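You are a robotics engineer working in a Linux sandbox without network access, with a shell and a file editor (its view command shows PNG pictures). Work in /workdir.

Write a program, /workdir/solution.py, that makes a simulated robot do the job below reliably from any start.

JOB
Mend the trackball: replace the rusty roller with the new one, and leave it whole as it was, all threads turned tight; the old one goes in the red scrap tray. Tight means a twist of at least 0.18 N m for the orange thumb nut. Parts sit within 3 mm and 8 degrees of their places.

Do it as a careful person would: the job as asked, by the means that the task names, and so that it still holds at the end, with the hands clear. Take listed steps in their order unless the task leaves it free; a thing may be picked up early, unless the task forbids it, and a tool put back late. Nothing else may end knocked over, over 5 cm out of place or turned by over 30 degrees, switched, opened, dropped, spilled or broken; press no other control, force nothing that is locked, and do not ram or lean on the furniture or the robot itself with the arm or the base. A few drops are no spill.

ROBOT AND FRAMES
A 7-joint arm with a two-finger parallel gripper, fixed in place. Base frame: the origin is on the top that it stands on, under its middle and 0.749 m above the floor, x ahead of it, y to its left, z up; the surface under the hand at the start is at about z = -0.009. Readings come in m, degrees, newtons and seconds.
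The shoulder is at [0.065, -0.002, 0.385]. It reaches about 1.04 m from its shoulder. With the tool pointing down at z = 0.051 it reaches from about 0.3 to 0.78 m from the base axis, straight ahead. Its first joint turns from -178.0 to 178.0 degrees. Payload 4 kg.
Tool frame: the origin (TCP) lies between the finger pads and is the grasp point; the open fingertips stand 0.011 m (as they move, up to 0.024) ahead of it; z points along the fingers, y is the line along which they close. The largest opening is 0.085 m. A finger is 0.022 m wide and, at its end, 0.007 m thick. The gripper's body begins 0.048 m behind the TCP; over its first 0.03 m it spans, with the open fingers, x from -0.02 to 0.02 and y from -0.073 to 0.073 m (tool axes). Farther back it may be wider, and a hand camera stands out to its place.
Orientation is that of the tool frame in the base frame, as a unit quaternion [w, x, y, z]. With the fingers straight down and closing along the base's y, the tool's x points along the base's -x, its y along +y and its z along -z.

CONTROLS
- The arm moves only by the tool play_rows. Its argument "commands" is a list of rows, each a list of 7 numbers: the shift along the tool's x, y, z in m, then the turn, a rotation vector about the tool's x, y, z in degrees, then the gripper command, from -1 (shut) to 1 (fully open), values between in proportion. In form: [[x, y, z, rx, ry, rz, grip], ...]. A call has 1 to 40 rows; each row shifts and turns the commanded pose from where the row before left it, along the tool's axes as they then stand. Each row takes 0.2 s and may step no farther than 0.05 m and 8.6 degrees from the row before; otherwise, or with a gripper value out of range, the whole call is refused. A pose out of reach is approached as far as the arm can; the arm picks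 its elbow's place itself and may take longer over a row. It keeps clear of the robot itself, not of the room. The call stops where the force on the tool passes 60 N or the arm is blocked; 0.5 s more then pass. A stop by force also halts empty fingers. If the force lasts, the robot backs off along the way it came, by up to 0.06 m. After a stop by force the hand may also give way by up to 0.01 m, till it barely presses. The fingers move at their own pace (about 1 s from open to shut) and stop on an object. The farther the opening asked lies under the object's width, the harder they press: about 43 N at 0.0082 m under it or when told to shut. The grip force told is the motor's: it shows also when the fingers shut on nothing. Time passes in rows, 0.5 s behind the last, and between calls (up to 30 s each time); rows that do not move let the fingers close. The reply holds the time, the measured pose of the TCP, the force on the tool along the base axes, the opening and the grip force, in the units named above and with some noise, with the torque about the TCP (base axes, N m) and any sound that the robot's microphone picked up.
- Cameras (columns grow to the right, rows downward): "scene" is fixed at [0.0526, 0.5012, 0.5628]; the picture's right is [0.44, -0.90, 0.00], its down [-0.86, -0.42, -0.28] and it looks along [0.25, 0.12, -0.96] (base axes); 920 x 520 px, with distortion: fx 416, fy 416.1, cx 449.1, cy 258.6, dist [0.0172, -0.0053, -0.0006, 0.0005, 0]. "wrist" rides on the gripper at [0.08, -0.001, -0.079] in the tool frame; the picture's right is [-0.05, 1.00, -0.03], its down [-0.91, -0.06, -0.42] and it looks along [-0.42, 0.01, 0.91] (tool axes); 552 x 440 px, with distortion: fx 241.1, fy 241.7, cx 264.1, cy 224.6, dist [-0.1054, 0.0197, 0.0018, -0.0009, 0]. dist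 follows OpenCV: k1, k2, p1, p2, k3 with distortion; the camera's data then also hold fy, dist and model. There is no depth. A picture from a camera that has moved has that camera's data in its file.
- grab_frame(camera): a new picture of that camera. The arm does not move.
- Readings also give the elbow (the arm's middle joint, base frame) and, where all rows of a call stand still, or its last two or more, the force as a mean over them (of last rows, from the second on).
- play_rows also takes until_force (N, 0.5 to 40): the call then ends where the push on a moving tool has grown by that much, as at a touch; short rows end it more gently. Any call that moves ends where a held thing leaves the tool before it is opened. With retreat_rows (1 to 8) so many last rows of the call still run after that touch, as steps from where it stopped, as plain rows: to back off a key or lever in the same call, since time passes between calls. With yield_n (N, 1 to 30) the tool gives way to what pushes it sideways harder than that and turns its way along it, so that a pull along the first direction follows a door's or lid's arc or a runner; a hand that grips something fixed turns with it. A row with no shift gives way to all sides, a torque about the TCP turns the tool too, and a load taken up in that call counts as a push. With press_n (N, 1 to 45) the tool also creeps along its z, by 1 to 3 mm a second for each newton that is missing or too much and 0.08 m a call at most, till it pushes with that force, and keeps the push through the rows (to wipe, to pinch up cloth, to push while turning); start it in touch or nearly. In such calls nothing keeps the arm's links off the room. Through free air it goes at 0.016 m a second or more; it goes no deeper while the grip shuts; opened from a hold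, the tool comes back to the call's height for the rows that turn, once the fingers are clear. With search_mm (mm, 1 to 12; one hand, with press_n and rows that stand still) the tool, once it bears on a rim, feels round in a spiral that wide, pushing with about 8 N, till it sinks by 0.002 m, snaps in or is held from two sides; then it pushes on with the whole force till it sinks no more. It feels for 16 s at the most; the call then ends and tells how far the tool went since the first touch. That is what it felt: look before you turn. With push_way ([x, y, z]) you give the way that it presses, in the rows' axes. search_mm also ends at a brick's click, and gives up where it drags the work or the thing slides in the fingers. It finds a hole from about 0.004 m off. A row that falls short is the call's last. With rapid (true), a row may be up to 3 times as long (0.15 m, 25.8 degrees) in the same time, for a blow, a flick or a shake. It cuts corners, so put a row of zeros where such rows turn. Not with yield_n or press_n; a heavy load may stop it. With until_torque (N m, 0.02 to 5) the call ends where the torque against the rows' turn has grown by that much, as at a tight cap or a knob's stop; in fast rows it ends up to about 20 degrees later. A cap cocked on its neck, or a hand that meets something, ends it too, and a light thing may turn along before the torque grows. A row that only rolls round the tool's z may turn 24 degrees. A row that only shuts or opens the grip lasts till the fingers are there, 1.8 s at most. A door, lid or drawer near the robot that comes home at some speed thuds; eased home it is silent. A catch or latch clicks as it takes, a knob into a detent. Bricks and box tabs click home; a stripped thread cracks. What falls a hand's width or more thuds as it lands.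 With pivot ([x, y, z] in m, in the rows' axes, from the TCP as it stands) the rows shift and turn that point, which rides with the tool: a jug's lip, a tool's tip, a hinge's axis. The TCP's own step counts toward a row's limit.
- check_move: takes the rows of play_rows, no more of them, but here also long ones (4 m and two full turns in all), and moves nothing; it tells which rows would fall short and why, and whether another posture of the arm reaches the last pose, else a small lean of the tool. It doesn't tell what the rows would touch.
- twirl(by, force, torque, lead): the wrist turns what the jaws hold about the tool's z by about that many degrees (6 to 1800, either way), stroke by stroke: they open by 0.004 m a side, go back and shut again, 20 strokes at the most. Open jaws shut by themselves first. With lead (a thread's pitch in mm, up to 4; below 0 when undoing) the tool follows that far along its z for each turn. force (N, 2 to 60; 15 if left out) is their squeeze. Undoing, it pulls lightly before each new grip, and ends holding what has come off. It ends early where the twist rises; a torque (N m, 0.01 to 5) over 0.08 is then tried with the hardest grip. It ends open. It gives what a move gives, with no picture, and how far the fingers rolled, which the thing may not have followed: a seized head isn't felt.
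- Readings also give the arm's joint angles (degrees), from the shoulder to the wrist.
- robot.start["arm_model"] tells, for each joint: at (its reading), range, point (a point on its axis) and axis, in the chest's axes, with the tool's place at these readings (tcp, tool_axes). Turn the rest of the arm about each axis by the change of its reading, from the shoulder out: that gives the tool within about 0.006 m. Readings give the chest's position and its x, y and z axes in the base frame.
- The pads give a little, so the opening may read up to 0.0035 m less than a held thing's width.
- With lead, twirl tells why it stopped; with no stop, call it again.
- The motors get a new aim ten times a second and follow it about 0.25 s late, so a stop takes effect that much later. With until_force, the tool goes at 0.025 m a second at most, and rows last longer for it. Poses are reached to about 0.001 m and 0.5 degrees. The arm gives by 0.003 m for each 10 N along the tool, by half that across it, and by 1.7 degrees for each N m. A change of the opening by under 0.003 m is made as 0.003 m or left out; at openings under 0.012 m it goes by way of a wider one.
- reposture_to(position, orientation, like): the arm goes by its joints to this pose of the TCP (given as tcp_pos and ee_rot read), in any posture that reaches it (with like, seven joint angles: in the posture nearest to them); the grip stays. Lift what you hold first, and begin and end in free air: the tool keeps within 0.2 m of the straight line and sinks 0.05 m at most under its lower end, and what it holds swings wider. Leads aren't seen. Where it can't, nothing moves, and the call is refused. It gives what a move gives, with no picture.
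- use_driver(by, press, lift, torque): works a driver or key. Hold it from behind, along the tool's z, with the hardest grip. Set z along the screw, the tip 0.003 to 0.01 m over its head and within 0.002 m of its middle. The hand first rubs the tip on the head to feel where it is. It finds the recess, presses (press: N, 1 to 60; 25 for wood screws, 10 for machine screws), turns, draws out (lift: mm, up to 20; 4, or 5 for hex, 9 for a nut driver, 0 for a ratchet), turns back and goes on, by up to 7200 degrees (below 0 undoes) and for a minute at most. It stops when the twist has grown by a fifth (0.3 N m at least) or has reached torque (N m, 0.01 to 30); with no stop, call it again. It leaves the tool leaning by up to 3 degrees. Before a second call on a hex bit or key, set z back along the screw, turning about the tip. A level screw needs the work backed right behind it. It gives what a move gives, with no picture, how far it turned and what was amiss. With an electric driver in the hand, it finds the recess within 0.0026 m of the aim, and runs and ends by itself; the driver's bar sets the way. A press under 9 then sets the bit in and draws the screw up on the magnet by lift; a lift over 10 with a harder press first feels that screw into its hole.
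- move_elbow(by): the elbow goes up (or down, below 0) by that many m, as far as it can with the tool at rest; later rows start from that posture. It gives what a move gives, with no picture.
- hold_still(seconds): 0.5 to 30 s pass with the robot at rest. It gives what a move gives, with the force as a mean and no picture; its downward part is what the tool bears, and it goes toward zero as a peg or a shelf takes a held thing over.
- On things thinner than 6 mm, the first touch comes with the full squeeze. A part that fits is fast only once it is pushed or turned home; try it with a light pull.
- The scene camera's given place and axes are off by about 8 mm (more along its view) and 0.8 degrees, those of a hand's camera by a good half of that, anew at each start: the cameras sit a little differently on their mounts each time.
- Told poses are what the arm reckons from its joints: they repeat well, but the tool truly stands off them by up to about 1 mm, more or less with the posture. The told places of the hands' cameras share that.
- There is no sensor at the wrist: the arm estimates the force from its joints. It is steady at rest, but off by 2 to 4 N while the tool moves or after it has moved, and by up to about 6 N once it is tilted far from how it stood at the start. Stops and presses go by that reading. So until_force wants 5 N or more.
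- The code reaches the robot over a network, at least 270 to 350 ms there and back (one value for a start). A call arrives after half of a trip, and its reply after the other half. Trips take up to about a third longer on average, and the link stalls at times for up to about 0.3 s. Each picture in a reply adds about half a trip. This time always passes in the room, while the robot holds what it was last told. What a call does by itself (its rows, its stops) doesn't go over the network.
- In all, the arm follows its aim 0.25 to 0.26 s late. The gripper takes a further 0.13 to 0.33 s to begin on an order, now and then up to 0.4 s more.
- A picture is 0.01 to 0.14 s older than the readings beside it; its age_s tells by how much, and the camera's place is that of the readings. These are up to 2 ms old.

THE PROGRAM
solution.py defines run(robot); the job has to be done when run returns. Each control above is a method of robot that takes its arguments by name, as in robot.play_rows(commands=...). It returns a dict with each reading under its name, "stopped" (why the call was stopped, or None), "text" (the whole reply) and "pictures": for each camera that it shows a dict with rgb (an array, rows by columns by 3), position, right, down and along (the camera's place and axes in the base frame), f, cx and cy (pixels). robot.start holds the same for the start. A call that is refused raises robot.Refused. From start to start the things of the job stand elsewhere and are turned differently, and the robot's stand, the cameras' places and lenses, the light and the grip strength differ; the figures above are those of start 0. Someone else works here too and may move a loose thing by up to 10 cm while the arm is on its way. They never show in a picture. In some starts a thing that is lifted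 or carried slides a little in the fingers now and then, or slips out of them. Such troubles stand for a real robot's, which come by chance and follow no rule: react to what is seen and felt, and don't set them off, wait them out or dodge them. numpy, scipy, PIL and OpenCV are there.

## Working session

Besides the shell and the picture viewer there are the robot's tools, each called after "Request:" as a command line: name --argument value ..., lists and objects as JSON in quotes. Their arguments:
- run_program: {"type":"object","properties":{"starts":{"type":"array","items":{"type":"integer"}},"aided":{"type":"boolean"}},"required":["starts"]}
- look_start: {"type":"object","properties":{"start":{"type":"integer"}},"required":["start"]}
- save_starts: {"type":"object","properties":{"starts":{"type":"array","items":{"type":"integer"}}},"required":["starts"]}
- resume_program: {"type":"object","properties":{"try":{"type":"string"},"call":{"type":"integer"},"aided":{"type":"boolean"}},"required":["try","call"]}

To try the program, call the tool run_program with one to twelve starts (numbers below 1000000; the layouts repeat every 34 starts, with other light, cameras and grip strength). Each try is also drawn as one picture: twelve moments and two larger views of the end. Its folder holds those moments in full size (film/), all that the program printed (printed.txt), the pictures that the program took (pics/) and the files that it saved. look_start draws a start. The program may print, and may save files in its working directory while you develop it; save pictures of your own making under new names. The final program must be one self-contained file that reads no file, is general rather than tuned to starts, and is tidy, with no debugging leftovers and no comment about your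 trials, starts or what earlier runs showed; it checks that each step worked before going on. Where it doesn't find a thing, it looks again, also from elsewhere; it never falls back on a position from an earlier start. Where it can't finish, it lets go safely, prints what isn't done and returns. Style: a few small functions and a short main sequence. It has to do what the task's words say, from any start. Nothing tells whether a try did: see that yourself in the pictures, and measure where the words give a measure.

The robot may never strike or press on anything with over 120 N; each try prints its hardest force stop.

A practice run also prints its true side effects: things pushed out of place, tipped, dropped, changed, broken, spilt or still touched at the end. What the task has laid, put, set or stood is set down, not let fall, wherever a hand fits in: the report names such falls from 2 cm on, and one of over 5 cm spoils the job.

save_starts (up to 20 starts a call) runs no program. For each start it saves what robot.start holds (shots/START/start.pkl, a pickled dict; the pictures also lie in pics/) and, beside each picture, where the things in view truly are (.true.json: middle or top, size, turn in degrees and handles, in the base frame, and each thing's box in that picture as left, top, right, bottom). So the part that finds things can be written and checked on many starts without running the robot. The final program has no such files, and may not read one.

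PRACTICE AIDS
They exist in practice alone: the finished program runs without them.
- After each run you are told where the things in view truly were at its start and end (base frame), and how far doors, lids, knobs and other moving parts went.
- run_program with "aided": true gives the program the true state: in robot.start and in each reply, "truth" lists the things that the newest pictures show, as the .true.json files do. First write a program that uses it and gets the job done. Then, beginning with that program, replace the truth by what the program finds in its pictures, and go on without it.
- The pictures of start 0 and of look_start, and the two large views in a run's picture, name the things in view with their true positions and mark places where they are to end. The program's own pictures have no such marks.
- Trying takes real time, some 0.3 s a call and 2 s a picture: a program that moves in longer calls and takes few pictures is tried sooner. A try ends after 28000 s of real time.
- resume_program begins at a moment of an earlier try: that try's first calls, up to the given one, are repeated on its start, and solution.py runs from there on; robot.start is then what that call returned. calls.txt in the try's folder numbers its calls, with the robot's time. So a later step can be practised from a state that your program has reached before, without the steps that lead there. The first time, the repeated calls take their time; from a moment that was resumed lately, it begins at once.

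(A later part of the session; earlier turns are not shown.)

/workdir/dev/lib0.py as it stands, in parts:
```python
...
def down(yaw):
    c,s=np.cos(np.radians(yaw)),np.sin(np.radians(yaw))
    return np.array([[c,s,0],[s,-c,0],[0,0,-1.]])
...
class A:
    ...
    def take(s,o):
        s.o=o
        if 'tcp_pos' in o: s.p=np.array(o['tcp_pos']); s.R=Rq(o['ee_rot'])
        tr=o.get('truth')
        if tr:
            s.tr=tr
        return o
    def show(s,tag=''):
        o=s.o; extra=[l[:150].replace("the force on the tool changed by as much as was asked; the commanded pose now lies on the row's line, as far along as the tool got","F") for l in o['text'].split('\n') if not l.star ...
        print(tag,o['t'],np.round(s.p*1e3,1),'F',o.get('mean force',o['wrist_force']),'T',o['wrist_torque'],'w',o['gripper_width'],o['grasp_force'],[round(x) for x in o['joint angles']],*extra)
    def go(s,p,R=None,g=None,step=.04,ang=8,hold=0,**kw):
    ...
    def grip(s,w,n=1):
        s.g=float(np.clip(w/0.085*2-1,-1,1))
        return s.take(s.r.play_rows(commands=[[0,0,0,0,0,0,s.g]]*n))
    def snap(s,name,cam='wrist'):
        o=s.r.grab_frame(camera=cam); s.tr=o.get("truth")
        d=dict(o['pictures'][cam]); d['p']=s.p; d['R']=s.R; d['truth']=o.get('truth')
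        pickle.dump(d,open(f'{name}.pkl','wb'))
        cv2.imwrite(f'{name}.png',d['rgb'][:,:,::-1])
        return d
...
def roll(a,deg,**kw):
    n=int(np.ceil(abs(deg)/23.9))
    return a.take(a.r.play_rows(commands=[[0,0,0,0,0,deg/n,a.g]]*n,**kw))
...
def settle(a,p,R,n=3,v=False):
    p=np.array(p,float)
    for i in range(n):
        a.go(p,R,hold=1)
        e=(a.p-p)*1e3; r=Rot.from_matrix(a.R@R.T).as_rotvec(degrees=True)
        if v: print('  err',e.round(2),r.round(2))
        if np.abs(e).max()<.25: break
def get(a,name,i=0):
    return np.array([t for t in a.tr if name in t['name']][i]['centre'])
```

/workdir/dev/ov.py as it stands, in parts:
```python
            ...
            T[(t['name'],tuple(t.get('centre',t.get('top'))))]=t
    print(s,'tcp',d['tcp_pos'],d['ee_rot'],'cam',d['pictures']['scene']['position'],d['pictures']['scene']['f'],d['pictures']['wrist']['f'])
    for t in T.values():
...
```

Request:
resume_program --try "runs/012_start0" --call 331 --aided true

```text
start 0: the program ran to its end; ended at 922 s after 70 calls; force stops 0; side effects: tb nut1 is still touched; picture: runs/013_start0/film.png
truly, at the start (base frame, m): trackball base middle [0.123, 0.592, 0.03], turned 120.0 degrees; new roller middle [0.247, 0.204, 0.012], turned 89.0 degrees; red ball middle [0.123, 0.592, 0.047], turned 120.0 degrees; trackball cover middle [0.123, 0.592, 0.062], turned 120.0 degrees; orange thumb nut middle [0.154, 0.54, 0.064], turned 120.0 degrees; orange thumb nut middle [0.092, 0.645, 0.064], turned 120.0 degrees; rusty roller middle [0.148, 0.612, 0.024], turned 120.0 degrees; scrap top [0.125, 0.804, -0.005], turned 117.0 degrees; spares tray middle [0.205, 0.2, 0.002], turned 89.0 degrees; trackball leaflet middle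 [-0.131, 0.516, 0.123], turned 91.0 degrees
truly, at the end (base frame, m): trackball base middle [0.128, 0.586, 0.03], turned 121.0 degrees; new roller middle [0.247, 0.204, 0.012], turned 89.0 degrees; red ball middle [0.127, 0.586, 0.047], turned 122.0 degrees; trackball cover middle [0.128, 0.587, 0.062], turned 121.0 degrees; orange thumb nut middle [0.241, 0.501, -0.001], turned 179.0 degrees; orange thumb nut middle [0.159, 0.533, 0.064], turned 163.0 degrees; rusty roller middle [0.152, 0.606, 0.024], turned 121.0 degrees; scrap top [0.125, 0.804, -0.005], turned 117.0 degrees; trackball leaflet middle [-0.131, 0.516, 0.123], turned 91.0 degrees; red scrap tray middle [0.125, 0.804, 0.005], turned 117.0 degrees; spares tray middle [0.205, 0.2, 0.002], turned 89.0 degrees
0.08 19.9 [-0.01, 0.06, -0.04] [-0.2, -1.0, 0.5] 0.0256 [121.0, -129.0] stopped in row 15: the torque grew by the amount asked; the  None
     zero [0.23, 0.11, -0.07]
0.12 8.1 [0.01, 0.19, 0.03] [1.2, -0.6, -0.3] 0.026 [121.0, -137.0] stopped in row 6: the torque grew by the amount asked; the c None
     zero [0.06, 0.23, -0.1]
0.16 30.0 [0.09, 0.0, -0.04] [0.2, -0.7, -0.3] 0.0256 [121.0, -166.0] stopped in row 21: the torque grew by the amount asked; the  None
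     zero [-0.02, -0.04, 0.18]
0.2 39.8 [0.19, 0.19, 0.16] [1.2, -0.9, -0.5] 0.0252 [121.0, 173.0] stopped in row 28: the torque grew by the amount asked; the  None
     zero [-0.1, 0.17, 0.01]
0.25 0.7 [0.13, 0.13, -0.22] [0.4, -1.3, -0.7] 0.026 [121.0, 173.0] stopped in row 2: the torque grew by the amount asked; the c None
     zero [0.25, 0.39, -0.1]
0.3 1.2 [0.05, 0.22, -0.42] [1.3, -0.5, 0.0] 0.0252 [121.0, 174.0] stopped in row 3: the torque grew by the amount asked; the c None
     zero [0.08, -0.01, -0.24]
0.35 17.9 [-0.11, 0.01, -0.2] [0.5, -1.2, -0.2] 0.0256 [121.0, 173.0] stopped in row 13: the torque grew by the amount asked; the  None
     zero [0.12, 0.26, -0.26]
0.4 16.4 [-0.32, 0.08, -0.16] [0.7, 0.4, 0.8] 0.0252 [121.0, 173.0] stopped in row 12: the torque grew by the amount asked; the  None
     zero [-0.24, 0.26, 0.22]
0.5 19.0 [-0.02, 0.21, -0.07] [0.3, -0.3, -0.7] 0.0256 [121.0, 172.0] stopped in row 14: the torque grew by the amount asked; the  None
     zero [-0.01, 0.22, -0.03]
0.6 59.5 [-0.15, 0.03, 0.37] [1.1, -0.5, 0.6] 0.026 [121.0, 165.0]  None
     zero [-0.07, 0.18, -0.08]
0.8 59.5 [-0.07, 0.07, 0.17] [0.7, 0.7, -1.0] 0.026 [121.0, 163.0]  None
     zero [-0.24, 0.15, 0.02]
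```

```bash
cd /workdir; head -8 runs/013_start0/printed.txt; cat dev/lib0.py > solution.py; cat >> solution.py <<'E'
def run(robot):
    a=A(robot); a.g=-1
    ex=np.array([np.cos(np.radians(120)),np.sin(np.radians(120)),0]); ey=np.cross([0,0,1],ex)
    def st():
        a.snap('t'); print('    ',[(t['centre'],t['yaw'],t['tilt']) for t in a.tr if 'base' in t['name'] or 'sensor' in t['name'] and t['centre'][1]>.6])
    p=np.array([.1282,.643,.0578])
    for d in ((0,0),(.7,0),(-.7,0),(1.4,0),(-1.4,0),(-2.1,0),(0,.7),(0,-.7),(0,1.4),(0,-1.4),(0,2.1),(0,-2.1)):
        settle(a,p+Z*.012+ex*d[0]*1e-3+ey*d[1]*1e-3,down(120),2)
        e0=(a.p-p)*1e3
        a.go(a.p-Z*.010,step=.0015,until_force=8); e=(a.p-p)*1e3
        print(d,'from %.1f %.1f to %.1f %.1f z %.1f'%(e0@ex,e0@ey,e@ex,e@ey,e[2]),a.o['wrist_force'],a.o.get('heard'))
        a.go([*a.p[:2],.070])
    settle(a,p+Z*.012+ex*.0015+ey*.001,down(120),2)
    a.take(robot.play_rows(commands=[[0,0,0,0,0,0,-1]]*5,press_n=8,search_mm=3)); a.show('search'); st()
    for f in (12,18,25):
        a.take(robot.play_rows(commands=[[0,0,0,0,0,0,-1]]*8,press_n=f)); a.show('press'); st()
E
```

```text
0.08 19.9 [-0.01, 0.06, -0.04] [-0.2, -1.0, 0.5] 0.0256 [121.0, -129.0] stopped in row 15: the torque grew by the amount asked; the  None
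     zero [0.23, 0.11, -0.07]
0.12 8.1 [0.01, 0.19, 0.03] [1.2, -0.6, -0.3] 0.026 [121.0, -137.0] stopped in row 6: the torque grew by the amount asked; the c None
     zero [0.06, 0.23, -0.1]
0.16 30.0 [0.09, 0.0, -0.04] [0.2, -0.7, -0.3] 0.0256 [121.0, -166.0] stopped in row 21: the torque grew by the amount asked; the  None
     zero [-0.02, -0.04, 0.18]
0.2 39.8 [0.19, 0.19, 0.16] [1.2, -0.9, -0.5] 0.0252 [121.0, 173.0] stopped in row 28: the torque grew by the amount asked; the  None
     zero [-0.1, 0.17, 0.01]
```

Request:
resume_program --try "runs/011_start0" --call 257 --aided true

```text
start 0: the program ran to its end; ended at 692 s after 57 calls; force stops 0; side effects: tb sensor is still touched; picture: runs/014_start0/film.png
truly, at the start (base frame, m): trackball base middle [0.123, 0.592, 0.03], turned 120.0 degrees; new roller middle [0.247, 0.204, 0.012], turned 89.0 degrees; red ball middle [0.123, 0.592, 0.047], turned 120.0 degrees; trackball cover middle [0.123, 0.592, 0.062], turned 120.0 degrees; orange thumb nut middle [0.154, 0.54, 0.064], turned 120.0 degrees; orange thumb nut middle [0.092, 0.645, 0.064], turned 120.0 degrees; rusty roller middle [0.148, 0.612, 0.024], turned 120.0 degrees; scrap top [0.125, 0.804, -0.005], turned 117.0 degrees; spares tray middle [0.205, 0.2, 0.002], turned 89.0 degrees; trackball leaflet middle [-0.131, 0.516, 0.123], turned 91.0 degrees
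truly, at the end (base frame, m): trackball base middle [0.124, 0.591, 0.03], turned 120.0 degrees; new roller middle [0.247, 0.204, 0.012], turned 89.0 degrees; steel roller middle [0.135, 0.562, 0.024], turned -150.0 degrees; idler roller middle [0.094, 0.599, 0.024], turned 75.0 degrees; red ball middle [0.077, 0.402, 0.021], turned 136.0 degrees; trackball cover middle [0.076, 0.402, 0.001], turned 90.0 degrees; optical sensor middle [0.131, 0.639, 0.032], turned 120.0 degrees; optical sensor middle [0.106, 0.545, 0.031], turned -150.0 degrees; orange thumb nut middle [0.241, 0.501, -0.001], turned 179.0 degrees; orange thumb nut middle [0.241, 0.451, -0.001], turned -84.0 degrees; rusty roller middle [0.148, 0.61, 0.024], turned 119.0 degrees; scrap top [0.125, 0.804, -0.005], turned 117.0 degrees; red scrap tray middle [0.125, 0.804, 0.005], turned 117.0 degrees; trackball leaflet middle [-0.131, 0.516, 0.123], turned 91.0 degrees; orange lead plug middle [-0.194, 0.807, -0.003], turned 91.0 degrees; orange lead plug middle [-0.195, 0.847, -0.003], turned 91.0 degrees
(0, 0) from -0.3 0.2 to 0.3 -0.2 z 9.1 [0.2, -0.5, 0.7] None
(0.7, 0) from 0.8 -0.1 to 0.3 0.2 z 2.8 [0.6, 0.2, 1.6] None
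(-0.7, 0) from -0.3 -0.1 to 0.1 0.5 z 3.0 [-0.8, 1.6, 1.5] None
(1.4, 0) from 1.0 -0.5 to 0.6 0.1 z 9.5 [0.9, -0.7, 1.3] None
(-1.4, 0) from -1.4 0.1 to -0.7 0.3 z 3.0 [-0.7, 1.6, 2.1] None
(-2.1, 0) from -2.1 -0.2 to -1.3 0.0 z 2.7 [-0.2, 2.2, 2.0] None
(0, 0.7) from -0.0 0.9 to 0.1 1.2 z 9.7 [0.3, -0.9, 0.9] None
(0, -0.7) from 0.5 -1.2 to -1.0 -0.2 z 8.8 [0.1, -0.3, -0.5] None
(0, 1.4) from -0.1 2.0 to 0.3 2.0 z 9.8 [0.9, 0.5, 1.2] None
(0, -1.4) from -0.3 -1.5 to 0.1 -1.9 z 9.7 [0.3, -0.8, 1.8] None
(0, 2.1) from -0.1 2.2 to 0.6 2.1 z 9.9 [0.4, -0.5, 1.7] None
(0, -2.1) from -0.2 -2.2 to -0.1 -2.4 z 9.9 [0.4, 0.4, 0.5] None
search 682.8 [128.3 641.6  60.7] F [0.6, -0.64, 7.2] T [0.0, 0.06, 0.1] w 0.0188 42.6 [77, 68, -17, 58, 20, 56, 25] the tool went since the first touch: [0.0013, -0.0043, -0.0072] stopped in row 5: it sank and bears again, or is held from two sides; the commanded pose is now the measured one
     [([0.124, 0.591, 0.03], 120.0, 0), ([0.131, 0.639, 0.033], 120.0, 1)]
press 685.8 [128.6 642.1  60.5] F [0.61, -4.19, 10.69] T [-0.18, 0.11, 0.07] w 0.0188 42.9 [77, 68, -17, 58, 20, 56, 25]
     [([0.124, 0.591, 0.03], 120.0, 0), ([0.131, 0.639, 0.032], 120.0, 1)]
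press 688.6 [128.6 642.5  60.3] F [0.23, -7.46, 17.51] T [-0.28, 0.13, 0.05] w 0.0188 43.3 [77, 68, -17, 58, 20, 56, 25]
     [([0.124, 0.591, 0.03], 120.0, 0), ([0.131, 0.639, 0.032], 120.0, 1)]
press 691.5 [128.6 642.6  60.2] F [0.05, -10.44, 23.85] T [-0.39, 0.13, 0.04] w 0.0188 43.0 [77, 68, -17, 58, 20, 56, 25]
     [([0.124, 0.591, 0.03], 120.0, 0), ([0.131, 0.639, 0.032], 120.0, 1)]
```

```bash
cd /workdir; tail -2 runs/014_start0/calls.txt; cat dev/lib0.py > solution.py; cat >> solution.py <<'E'
def run(robot):
    a=A(robot); a.g=-1
    ex=np.array([np.cos(np.radians(120)),np.sin(np.radians(120)),0]); ey=np.cross([0,0,1],ex)
    def st():
        a.snap('t'); print('    ',[(t['centre'],t['yaw'],t['tilt'],t['foot_top_z']) for t in a.tr if 'base' in t['name'] or 'sensor' in t['name'] and t['centre'][1]>.6])
    p=np.array([.1282,.643,.0578])
    for k in range(2):
        for d in ((-.7,0),(-1.4,0),(0,0),(-.7,.4),(-.7,-.4)):
            settle(a,p+Z*.012+ex*d[0]*1e-3+ey*d[1]*1e-3,down(120),2)
            a.go(a.p-Z*.014,step=.0015,until_force=7); a.show('in')
            if a.p[2]<.063: break
            a.go([*a.p[:2],.070])
        st()
        if k==0:
            for f in (6,12,20,30,42):
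                a.take(robot.play_rows(commands=[[0,0,0,0,0,0,-1]]*8,press_n=f,yield_n=2)); a.show('press'); st()
            a.take(robot.play_rows(commands=[[0,0,0,0,0,0,-1]]*8,press_n=1,yield_n=2)); a.show('relax')
        else:
            a.grip(.03); st(); a.go(a.p+Z*.025); a.grip(.012)
            for f in (6,12,20,30,42):
                a.take(robot.play_rows(commands=[[0,0,0,0,0,0,a.g]]*8,press_n=f,yield_n=2)); a.show('press'); st()
            a.go(a.p+Z*.03); a.grip(.03); settle(a,p,down(120),2); a.grip(0)
        for i in range(7):
            a.go(a.p+Z*.0015,hold=2); a.show('pull')
            if a.p[2]>.063: break
        st(); a.go(a.p+Z*.01)
E
```

```text
313 691.5 s play_rows
314 691.8 s grab_frame
```

Request:
resume_program --try "runs/011_start0" --call 257 --aided true

```text
start 0: the program ran to its end; ended at 694 s after 63 calls; force stops 0; side effects: tb sensor is still touched; picture: runs/015_start0/film.png
truly, at the start (base frame, m): trackball base middle [0.123, 0.592, 0.03], turned 120.0 degrees; new roller middle [0.247, 0.204, 0.012], turned 89.0 degrees; red ball middle [0.123, 0.592, 0.047], turned 120.0 degrees; trackball cover middle [0.123, 0.592, 0.062], turned 120.0 degrees; orange thumb nut middle [0.154, 0.54, 0.064], turned 120.0 degrees; orange thumb nut middle [0.092, 0.645, 0.064], turned 120.0 degrees; rusty roller middle [0.148, 0.612, 0.024], turned 120.0 degrees; scrap top [0.125, 0.804, -0.005], turned 117.0 degrees; spares tray middle [0.205, 0.2, 0.002], turned 89.0 degrees; trackball leaflet middle [-0.131, 0.516, 0.123], turned 91.0 degrees
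truly, at the end (base frame, m): trackball base middle [0.122, 0.593, 0.03], turned 121.0 degrees; new roller middle [0.247, 0.204, 0.012], turned 89.0 degrees; steel roller middle [0.134, 0.565, 0.024], turned -149.0 degrees; idler roller middle [0.092, 0.601, 0.024], turned 75.0 degrees; red ball middle [0.077, 0.401, 0.021], turned 136.0 degrees; trackball cover middle [0.076, 0.397, 0.001], turned 89.0 degrees; optical sensor middle [0.13, 0.639, 0.049], turned 120.0 degrees; optical sensor middle [0.105, 0.548, 0.031], turned -149.0 degrees; orange thumb nut middle [0.241, 0.501, -0.001], turned 179.0 degrees; orange thumb nut middle [0.241, 0.451, -0.001], turned -84.0 degrees; rusty roller middle [0.146, 0.612, 0.024], turned 120.0 degrees; scrap top [0.125, 0.804, -0.005], turned 117.0 degrees; red scrap tray middle [0.125, 0.804, 0.005], turned 117.0 degrees; trackball leaflet middle [-0.131, 0.516, 0.123], turned 91.0 degrees; orange lead plug middle [-0.194, 0.807, -0.003], turned 91.0 degrees; orange lead plug middle [-0.195, 0.847, -0.003], turned 91.0 degrees
123, 0.587, 0.033], 121.0, 1, [-0.01, 0.075]), ([0.129, 0.635, 0.035], 120.0, 1, [0.017, 0.053])]
in 653.5 [127.6 644.5  60.1] F [0.1, 3.2, -3.4] T [-0.18, 0.02, -0.03] w 0.0188 42.7 [77, 69, -18, 56, 20, 58, 26]
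     [([0.123, 0.593, 0.031], 120.0, 1, [-0.009, 0.071]), ([0.13, 0.641, 0.033], 120.0, 1, [0.015, 0.05])]
     [([0.123, 0.593, 0.03], 120.0, 0, [-0.009, 0.07]), ([0.13, 0.641, 0.031], 120.0, 0, [0.014, 0.049])]
press 661.4 [129.  642.6  72.9] F [0.63, 0.13, 1.86] T [0.05, 0.1, -0.04] w 0.0116 0.2 [77, 68, -18, 57, 20, 58, 26]
     [([0.123, 0.593, 0.03], 120.0, 0, [-0.009, 0.07]), ([0.13, 0.641, 0.031], 120.0, 0, [0.014, 0.049])]
press 664.2 [129.  642.7  72.8] F [0.07, -3.05, 10.95] T [0.0, 0.14, -0.06] w 0.0116 0.2 [77, 68, -18, 57, 20, 58, 26]
     [([0.123, 0.593, 0.03], 120.0, 0, [-0.009, 0.07]), ([0.13, 0.641, 0.031], 120.0, 0, [0.014, 0.049])]
press 667.1 [129.2 642.5  72.7] F [0.62, -3.01, 18.56] T [-0.03, 0.21, -0.04] w 0.0116 0.2 [76, 68, -18, 57, 20, 58, 26]
     [([0.123, 0.593, 0.03], 120.0, 0, [-0.009, 0.07]), ([0.13, 0.641, 0.031], 120.0, 0, [0.014, 0.049])]
press 670.0 [129.3 642.5  72.7] F [0.92, -2.63, 27.99] T [-0.06, 0.19, -0.01] w 0.012 0.6 [76, 68, -18, 57, 19, 58, 26]
     [([0.123, 0.593, 0.03], 120.0, 0, [-0.009, 0.07]), ([0.13, 0.641, 0.031], 120.0, 0, [0.014, 0.049])]
press 672.9 [129.3 642.5  72.6] F [0.71, -2.62, 39.86] T [-0.05, 0.09, 0.01] w 0.012 1.2 [76, 68, -18, 57, 19, 58, 26]
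     [([0.123, 0.593, 0.03], 120.0, 0, [-0.009, 0.07]), ([0.13, 0.641, 0.031], 120.0, 0, [0.014, 0.049])]
pull 682.4 [128.1 643.6  58. ] F [1.56, 0.54, -2.92] T [0.03, 0.0, -0.12] w 0.0188 42.9 [77, 69, -17, 56, 20, 57, 25]
pull 683.8 [128.1 643.6  58. ] F [1.23, 1.81, -7.46] T [0.06, -0.01, -0.11] w 0.0188 42.9 [77, 69, -17, 56, 20, 57, 25]
pull 685.4 [127.8 643.4  58.9] F [0.68, 1.06, -10.35] T [0.16, 0.02, -0.14] w 0.0188 43.1 [77, 69, -18, 57, 20, 57, 25]
pull 686.8 [127.2 642.8  60.2] F [0.32, 0.03, -11.24] T [0.14, 0.17, -0.19] w 0.0192 42.6 [77, 69, -18, 57, 20, 57, 25]
pull 688.2 [128.2 642.7  61.2] F [-0.12, -0.96, -11.56] T [0.11, 0.16, -0.21] w 0.0188 42.8 [77, 69, -18, 57, 20, 57, 25]
pull 689.6 [128.  642.5  62.4] F [0.16, -0.05, -11.17] T [0.06, 0.17, -0.23] w 0.0192 43.0 [77, 68, -18, 57, 20, 57, 25]
pull 691.1 [127.9 642.3  63.6] F [0.32, -0.53, -12.53] T [0.11, 0.15, -0.17] w 0.0188 42.9 [77, 68, -18, 57, 20, 57, 25]
     [([0.123, 0.592, 0.034], 120.0, 2, [-0.01, 0.077]), ([0.13, 0.64, 0.037], 120.0, 2, [0.019, 0.055])]
```

```bash
cd /workdir; sed 's/ T \[[^]]*\]//; s/\[[0-9]*, [0-9]*, -[0-9, -]*\]//' runs/015_start0/printed.txt | head -24
```

```text
in 609.0 [128.8 643.3  67.4] F [1.1, -0.8, 0.8] w 0.0188 42.9  stopped in row 6: F
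in 614.5 [128.5 642.   67.7] F [1.1, -0.2, 1.0] w 0.0188 42.8  stopped in row 6: F
in 619.6 [127.8 643.4  60.7] F [0.1, 0.6, 1.7] w 0.0188 42.7  stopped in row 10: F
     [([0.123, 0.592, 0.03], 120.0, 0, [-0.009, 0.07]), ([0.13, 0.64, 0.033], 120.0, 1, [0.015, 0.05])]
press 622.5 [128.  643.4  60.7] F [-0.05, -0.06, 5.3] w 0.0188 42.9 
     [([0.123, 0.592, 0.03], 120.0, 0, [-0.009, 0.07]), ([0.13, 0.64, 0.033], 120.0, 0, [0.015, 0.05])]
press 625.4 [127.8 643.6  60.6] F [-0.02, -1.93, 11.07] w 0.0188 42.5 
     [([0.123, 0.592, 0.03], 120.0, 0, [-0.009, 0.07]), ([0.13, 0.64, 0.032], 120.0, 0, [0.015, 0.05])]
press 628.3 [127.8 643.7  60.6] F [0.24, -2.51, 18.67] w 0.0188 42.8 
     [([0.123, 0.592, 0.03], 120.0, 0, [-0.009, 0.07]), ([0.13, 0.641, 0.032], 120.0, 0, [0.015, 0.05])]
press 631.2 [127.7 643.6  60.4] F [0.9, -2.81, 28.1] w 0.0188 43.0 
     [([0.123, 0.592, 0.03], 120.0, 0, [-0.009, 0.07]), ([0.13, 0.641, 0.032], 120.0, 0, [0.015, 0.05])]
press 634.1 [127.8 643.2  58.4] F [0.74, -3.17, 38.84] w 0.0188 42.5  heard: snap
     [([0.123, 0.592, 0.03], 120.0, 0, [-0.009, 0.07]), ([0.13, 0.64, 0.031], 120.0, 0, [0.014, 0.049])]
relax 637.0 [127.3 640.1  58. ] F [1.61, 5.5, 8.91] w 0.0188 43.2 
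pull 638.4 [127.3 640.1  58. ] F [1.8, 4.2, -1.01] w 0.0188 42.3 
pull 639.8 [127.3 640.2  58. ] F [1.73, 4.52, -2.57] w 0.0188 42.9 
pull 641.2 [127.2 640.   58. ] F [1.68, 5.04, -3.98] w 0.0192 43.0 
pull 642.6 [127.  638.2  58.3] F [0.65, 4.82, -5.52] w 0.0192 42.7 
pull 644.0 [127.1 637.   58.3] F [0.4, 3.56, -7.91] w 0.0192 42.7 
pull 645.5 [126.8 637.5  61.1] F [1.07, -0.97, -11.7] w 0.0192 42.5 
pull 646.9 [126.9 638.2  62. ] F [0.83, -1.3, -11.66] w 0.0192 42.6 
     [([0.123, 0.587, 0.033], 121.0, 1, [-0.01, 0.075]), ([0.129, 0.635, 0.035], 120.0, 1, [0.017, 0.053])]
in 653.5 [127.6 644.5  60.1] F [0.1, 3.2, -3.4] w 0.0188 42.7 
```

```bash
cd /workdir; cat > dev/v0.py <<'E'
import numpy as np, cv2, pickle
from scipy.spatial.transform import Rotation
from scipy.optimize import least_squares
def frame(shift=(0,0,0), turn=(0,0,0)):
    T=np.eye(4); T[:3,:3]=Rotation.from_rotvec(turn,degrees=True).as_matrix(); T[:3,3]=shift; return T
def apply(T,p): return np.asarray(p)@T[:3,:3].T+T[:3,3]
class View:
    def __init__(s,d):
        s.rgb=d['rgb']; s.told=np.eye(4); s.told[:3]=np.c_[d['right'],d['down'],d['along'],np.array(d['position'])*1000]
        s.f=np.array([d['f'],d['fy']]); s.c=np.array([d['cx'],d['cy']]); s.dist=np.array(d['dist']); s.d=d
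    def project(s,P,D):
        q=apply(np.linalg.inv(s.told@D),P); x,y=q[...,0]/q[...,2],q[...,1]/q[...,2]; r=x*x+y*y
        k1,k2,p1,p2,k3=s.dist; k=1+r*(k1+r*(k2+r*k3))
        return np.stack([x*k+2*p1*x*y+p2*(r+2*x*x),y*k+p1*(r+2*y*y)+2*p2*x*y],-1)*s.f+s.c
def load(n):
    r,f=n.split('/'); import glob
    return View(pickle.load(open(glob.glob(f'/workdir/runs/{r}_*/{f}.pkl')[0],'rb')))
def ramp(v,a,b): return np.clip((v-a)/(b-a),0,1)
def tone(rgb,name):
    if name[0]=='~': return 1-tone(rgb,name[1:])
    r,g,b=np.moveaxis(rgb.astype(np.float32)+4,-1,0)
    if name=='yellow': return ramp(g/r,.55,.66)*ramp(b/g,.55,.35)*ramp(g/r,1.2,1.05)*ramp(r,35,70)
    if name=='orange': return ramp(g/r,.68,.58)*ramp(g/r,.3,.4)*ramp(b/g,.75,.55)*ramp(r,35,60)
    if name=='red': return ramp(g/r,.45,.3)*ramp(r,30,60)
    if name=='blue': return ramp(b/r,1.25,1.7)*ramp(b/g,1.1,1.3)
    if name=='green': return ramp(g/r,1.3,1.9)*ramp(g/b,1.25,1.6)*ramp(g,25,45)
    if name=='dark': return ramp(r,100,60)
    if name=='rust': return ramp(g/r,.85,.65)
    if name=='light': return ramp(g,40,110)
def box(x0,x1,y0,y1,z0,z1): return np.array([[x,y,z] for x in (x0,x1) for y in (y0,y1) for z in (z0,z1)],float)
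def cyl(r,z0,z1,x=0,y=0,n=36):
    a=np.arange(n)*2*np.pi/n
    return np.array([[x+r*np.cos(t),y+r*np.sin(t),z] for z in (z0,z1) for t in a])
def rod(r,x0,x1): return cyl(r,x0,x1)[:,[2,0,1]]
def outline(v,P,D,gap=3):
    px=v.project(P,D); q=apply(np.linalg.inv(v.told@D),P); u=(q[:,:2]/q[:,2:]).astype(np.float32)*1000
    i=cv2.convexHull(u,returnPoints=False)[:,0]; j=np.roll(i,-1)
    L=np.r_[0,np.cumsum(np.linalg.norm(px[j]-px[i],axis=1))]; t=np.arange(gap/2,L[-1],gap)
    k=np.searchsorted(L,t)-1; w=((t-L[k])/(L[k+1]-L[k]))[:,None]; i,j=i[k],j[k]
    X=P[i]*(1-w)+P[j]*w; a=v.project(X,D); d=v.project(X+.01*(P[j]-P[i]),D)-a; d/=np.linalg.norm(d,axis=1)[:,None]
    return i,j,w,a,d[:,::-1]*[1,-1]
def edges(v,a,n,col,reach):
    t=np.arange(-reach-2,reach+2.1,.5); g=(a[:,None]+t[:,None]*n[:,None]).astype(np.float32)
    if not hasattr(v,'sm'): v.sm=cv2.GaussianBlur(v.rgb.astype(np.float32),(0,0),.7)
    pr=cv2.remap(v.sm,g,None,cv2.INTER_CUBIC,borderMode=cv2.BORDER_REPLICATE); s=tone(pr,col)
    gr=np.linalg.norm(pr[:,5:-3]-pr[:,3:-5],axis=2); ds=s[:,:-8]-s[:,8:]; t=t[4:-4]
    peak=(gr>=np.roll(gr,1,1))&(gr>np.roll(gr,-1,1)); peak[:,[0,-1]]=False
    sc=peak*(ds>.3)*ds*np.sqrt(gr)*np.exp(-.5*(t/reach)**2); k=sc.argmax(1).clip(1,len(t)-2); r=np.arange(len(a))
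    l,m,h=gr[r,k-1],gr[r,k],gr[r,k+1]; off=t[k]+.25*(h-l)/np.maximum(2*m-l-h,1e-6)
    ok=(sc[r,k]>0)&(a>3).all(1)&(a<np.array(v.rgb.shape[1::-1])-4).all(1)
    return a+off[:,None]*n,ok
def fit(views,model,x0,sig,reaches=(14,8,4,2,2)):
    """model(x)-> D, [per view list of (col,P)]"""
    x0=np.array(x0,float); sig=np.array(sig,float); x=x0.copy()
    for reach in reaches:
        D,S=model(x); obs=[]
        for vi,v in enumerate(views):
            for si,(col,P) in enumerate(S[vi]):
                i,j,w,a,n=outline(v,P,D); e,ok=edges(v,a,n,col,reach); obs.append((vi,si,i[ok],j[ok],w[ok],e[ok],n[ok]))
        def res(x):
            D,S=model(x)
            return np.concatenate([((views[vi].project(S[vi][si][1][i]*(1-w)+S[vi][si][1][j]*w,D)-e)*n).sum(1) for vi,si,i,j,w,e,n in obs]+[(x-x0)/sig])
        r=least_squares(res,x,loss='cauchy',f_scale=reach/4,x_scale=sig,max_nfev=12); x=r.x
    print('n',len(r.fun),'med',np.median(abs(r.fun)).round(3))
    return x
def draw(v,S,D,crop=None,sc=3):
    im=cv2.resize(v.rgb[:,:,::-1],None,fx=sc,fy=sc,interpolation=cv2.INTER_CUBIC)
    im=(255*(im/255.)**.7).astype(np.uint8)
    for col,P in S:
        a=outline(v,P,D,1.5)[3]
        for p in a: cv2.circle(im,tuple(((p+.5)*sc-.5).round().astype(int)),0,(255,255,0),-1)
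    if crop is not None:
        c=(v.project(np.array(crop[0],float),D)*sc).astype(int); h=crop[1]; im=cv2.getRectSubPix(im,(2*h,2*h),(float(c[0]),float(c[1])))
    return im
def sheet(ims,cols,f='/workdir/dev/m.png'):
    ims=list(ims)
    while len(ims)%cols: ims.append(np.zeros_like(ims[0]))
    cv2.imwrite(f,np.vstack([np.hstack(ims[i:i+cols]) for i in range(0,len(ims),cols)]))
E
cat > dev/g1.py <<'E'
from v0 import *
names=['004/a0','004/a1','004/a2','005/side','005/n0','004/a3']
V=[load(n) for n in names]
P=dict(dx=0,dy=0,dz=0,rx=0,ry=0,rz=0,x=123,y=592,z=56,yaw=120,a=77,b=67.5,rb=37,hb=4,ty=55.5,tl=19,tw=4.2,th=17,nx=61,nr=13,nh=16)
sig=[5,5,5,.5,.5,.5,20,20,20,5]+[5]*11
def model(x):
    p=type('P',(),dict(zip(P,x))); T=frame([p.x,p.y,p.z],[0,0,p.yaw])
    S=[('yellow',box(-p.a,p.a,-p.b,p.b,-4.2,0)),('~yellow',cyl(p.rb,0,p.hb,n=60))]
    for s in (1,-1): S+=[('dark',box(-p.tl,p.tl,s*p.ty-p.tw,s*p.ty+p.tw,0,p.th)),('orange',cyl(p.nr,0,p.nh,s*p.nx))]
    return frame(x[:3],x[3:6]),[[(c,apply(T,q)) for c,q in S]]*len(V)
x=fit(V,model,list(P.values()),sig,(16,12,8,4,2,2)); print({k:round(float(v),2) for k,v in zip(P,x)})
D,S=model(x); np.save('D.npy',D); sheet([draw(v,S[0],D,([123,592,56],400),3) for v in V[1:5:3]],2)
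E
cd dev; time python3 g1.py
```

```text
n 2453 med 0.21
{'dx': 1.34, 'dy': -1.1, 'dz': -20.84, 'rx': 0.7, 'ry': 0.04, 'rz': -0.01, 'x': 122.43, 'y': 591.86, 'z': 61.39, 'yaw': 120.44, 'a': 77.07, 'b': 67.59, 'rb': 35.89, 'hb': 7.56, 'ty': 57.2, 'tl': 20.68, 'tw': 3.75, 'th': 16.57, 'nx': 61.37, 'nr': 13.07, 'nh': 16.28}
real	0m2.538s
user	0m4.207s
sys	0m0.200s
```

View /workdir/dev/m.png

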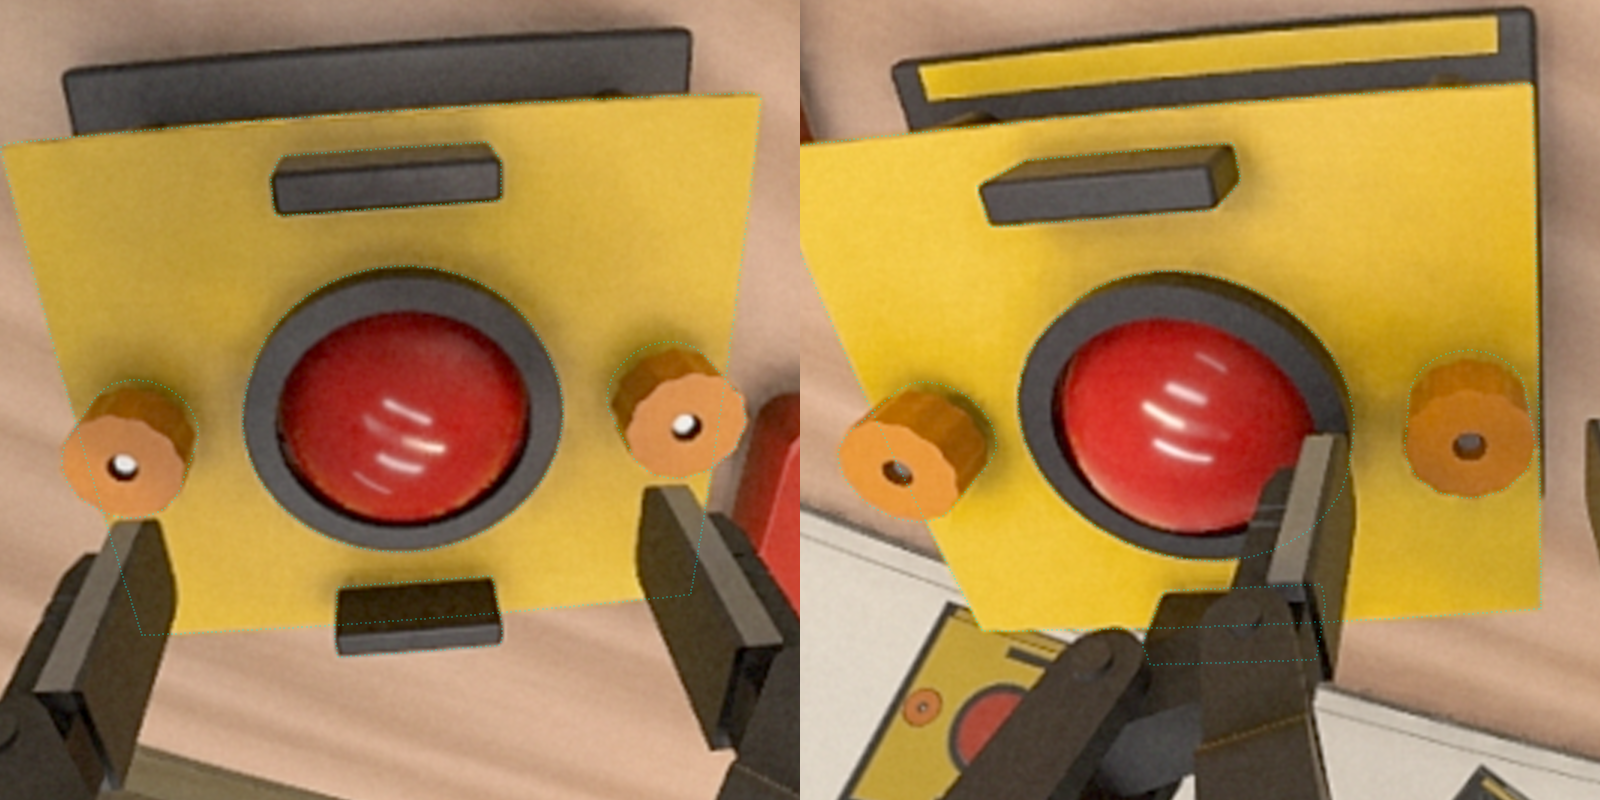

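```bash
cd /workdir/dev; export OMP_NUM_THREADS=1; cat > g1.py <<'E'
from v0 import *
names=['004/a0','004/a1','004/a2','005/side','005/n0','004/a3','005/n1']
V=[load(n) for n in names]; f0=V[0].f.copy(); c0=V[0].c.copy(); d0=V[0].dist.copy()
for zs,fs in ((20,1e-6),(.001,1e-6),(20,1),(.001,1)):
  P=dict(dx=0,dy=0,dz=-15,rx=0,ry=0,rz=0,f=0,cx=0,cy=0,k=0,x=123,y=592,z=56.3,yaw=120,a=77,b=67.5,rb=37,hb=4,ty=55.5,tl=19,tw=4.2,th=17,nx=61,nr=13,nh=16)
  sig=[5,5,15,.5,.5,.5,.05*fs,5*fs,5*fs,.03*fs,20,20,zs,5]+[5]*11
  def model(x):
    p=type('P',(),dict(zip(P,x))); T=frame([p.x,p.y,p.z if zs>1 else 56.3],[0,0,p.yaw])
    for v in V: v.f=f0*(1+p.f*(fs>.1)); v.c=c0+np.array([p.cx,p.cy])*(fs>.1); v.dist=d0+[p.k*(fs>.1),0,0,0,0]
    S=[('yellow',box(-p.a,p.a,-p.b,p.b,-4.2,0)),('~yellow',cyl(p.rb,0,p.hb,n=60))]
    for s in (1,-1): S+=[('dark',box(-p.tl,p.tl,s*p.ty-p.tw,s*p.ty+p.tw,0,p.th)),('orange',cyl(p.nr,0,p.nh,s*p.nx))]
    return frame(x[:3],x[3:6]),[[(c,apply(T,q)) for c,q in S]]*len(V)
  x=fit(V,model,list(P.values()),sig,(16,12,8,4,2,2)); print({k:round(float(v),3) for k,v in zip(P,x)})
  if zs<1 and fs<.1: np.save('D.npy',model(x)[0])
E
python3 g1.py
```

```text
n 2923 med 0.233
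{'dx': 1.308, 'dy': -0.79, 'dz': -21.284, 'rx': 0.743, 'ry': 0.045, 'rz': -0.077, 'f': -0.0, 'cx': 0.0, 'cy': -0.0, 'k': -0.0, 'x': 122.447, 'y': 591.884, 'z': 61.754, 'yaw': 120.494, 'a': 77.119, 'b': 67.643, 'rb': 35.896, 'hb': 7.65, 'ty': 57.256, 'tl': 20.645, 'tw': 3.779, 'th': 16.523, 'nx': 61.373, 'nr': 13.083, 'nh': 16.307}
n 2940 med 0.271
{'dx': 1.06, 'dy': -2.806, 'dz': -15.726, 'rx': 0.843, 'ry': 0.036, 'rz': -0.176, 'f': 0.0, 'cx': -0.0, 'cy': 0.0, 'k': 0.0, 'x': 122.476, 'y': 591.76, 'z': 56.3, 'yaw': 120.618, 'a': 76.813, 'b': 67.374, 'rb': 35.773, 'hb': 7.516, 'ty': 57.029, 'tl': 20.557, 'tw': 3.79, 'th': 16.388, 'nx': 61.109, 'nr': 13.055, 'nh': 16.208}
n 2931 med 0.221
{'dx': 1.058, 'dy': -0.671, 'dz': -21.525, 'rx': 1.206, 'ry': -0.005, 'rz': -0.042, 'f': -0.004, 'cx': -0.628, 'cy': -2.492, 'k': -0.002, 'x': 122.447, 'y': 591.927, 'z': 62.816, 'yaw': 120.509, 'a': 77.154, 'b': 67.652, 'rb': 35.898, 'hb': 7.529, 'ty': 57.238, 'tl': 20.643, 'tw': 3.779, 'th': 16.419, 'nx': 61.376, 'nr': 13.059, 'nh': 16.276}
n 2944 med 0.264
{'dx': 0.61, 'dy': -2.93, 'dz': -15.848, 'rx': 0.881, 'ry': 0.179, 'rz': -0.139, 'f': 0.005, 'cx': 0.065, 'cy': -0.485, 'k': -0.004, 'x': 122.531, 'y': 591.804, 'z': 56.3, 'yaw': 120.613, 'a': 76.636, 'b': 67.185, 'rb': 35.679, 'hb': 7.38, 'ty': 56.872, 'tl': 20.549, 'tw': 3.789, 'th': 16.267, 'nx': 60.97, 'nr': 12.936, 'nh': 16.289}
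```

```bash
cd /workdir/dev; export OMP_NUM_THREADS=1; cat > g2.py <<'E'
from v0 import *
names=['010/in0','010/in1','010/in2','010/in3','010/side','010/s0']
V=[load(n) for n in names]
V0=[load(n) for n in ['004/a0','004/a1','004/a2','005/n0','009/cov0']]
P=dict(dx=1,dy=-2.8,dz=-15.7,rx=.8,ry=0,rz=0,x=122.5,y=591.8,yaw=120.5,a=84,b=78,h=8,sx=75,s0=-74,s1=-66,ry_=30.5,bl=13,br=8.2,b0=35,b1=51,bw=9.5,bz=31,a0=26,aw=7,az0=49,az1=56,l0=38,l1=48,lw=5,idl=31,il=13)
sig=[5,5,15,.5,.5,.5,20,20,5]+[4]*(len(P)-9)
def model(x):
    p=type('P',(),dict(zip(P,x))); T=frame([p.x,p.y,-9.2],[0,0,p.yaw])
    S=[('dark',box(-p.a,p.a,-p.b,p.b,0,p.h)),('yellow',box(-p.sx,p.sx,p.s0,p.s1,p.h,p.h+.1))]
    for k,F in enumerate((frame([0,-p.ry_,0]),frame([-p.ry_,0,0],[0,0,90]))):
        L=[('blue',box(p.b0,p.b1,-p.bw,p.bw,p.bz,58)),('blue',box(p.a0,p.b0,-p.aw,p.aw,p.az0,p.az1)),('~blue',box(p.l0,p.l1,-p.lw,p.lw,58,58.1))]
        if k==0: L+=[('rust',rod(p.br,-p.bl,p.bl)+[0,0,33.5])]
        S+=[(c,apply(F,q)) for c,q in L]
    S+=[('light',apply(frame([0,0,0],[0,0,-45]),rod(8.4,-p.il,p.il)+[0,p.idl,33.5]))]
    C=[('yellow',box(-76.8,76.8,-67.35,67.35,61.2,65.4))]
    return frame(x[:3],x[3:6]),[[(c,apply(T,q)) for c,q in S]]*len(V)+[[(c,apply(T,q)) for c,q in C]]*len(V0)
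x=fit(V+V0,model,list(P.values()),sig,(8,6,4,3,2,2)); print({k:round(float(v),2) for k,v in zip(P,x)})
D,S=model(x); np.save('D.npy',D); sheet([draw(V[1],S[0],D,([135,600,20],450),4),draw(V[4],S[0],D,([140,620,20],450),5)],2)
E
python3 g2.py
```

```text
n 3462 med 0.255
{'dx': 1.6, 'dy': -3.86, 'dz': -15.4, 'rx': 0.49, 'ry': -0.14, 'rz': 0.19, 'x': 122.79, 'y': 591.8, 'yaw': 120.17, 'a': 83.21, 'b': 77.07, 'h': 14.59, 'sx': 74.08, 's0': -75.96, 's1': -67.25, 'ry_': 30.71, 'bl': 14.14, 'br': 8.27, 'b0': 36.14, 'b1': 50.49, 'bw': 9.17, 'bz': 32.26, 'a0': 26.19, 'aw': 7.21, 'az0': 49.65, 'az1': 57.6, 'l0': 39.06, 'l1': 47.71, 'lw': 5.41, 'idl': 31.18, 'il': 19.32}
```

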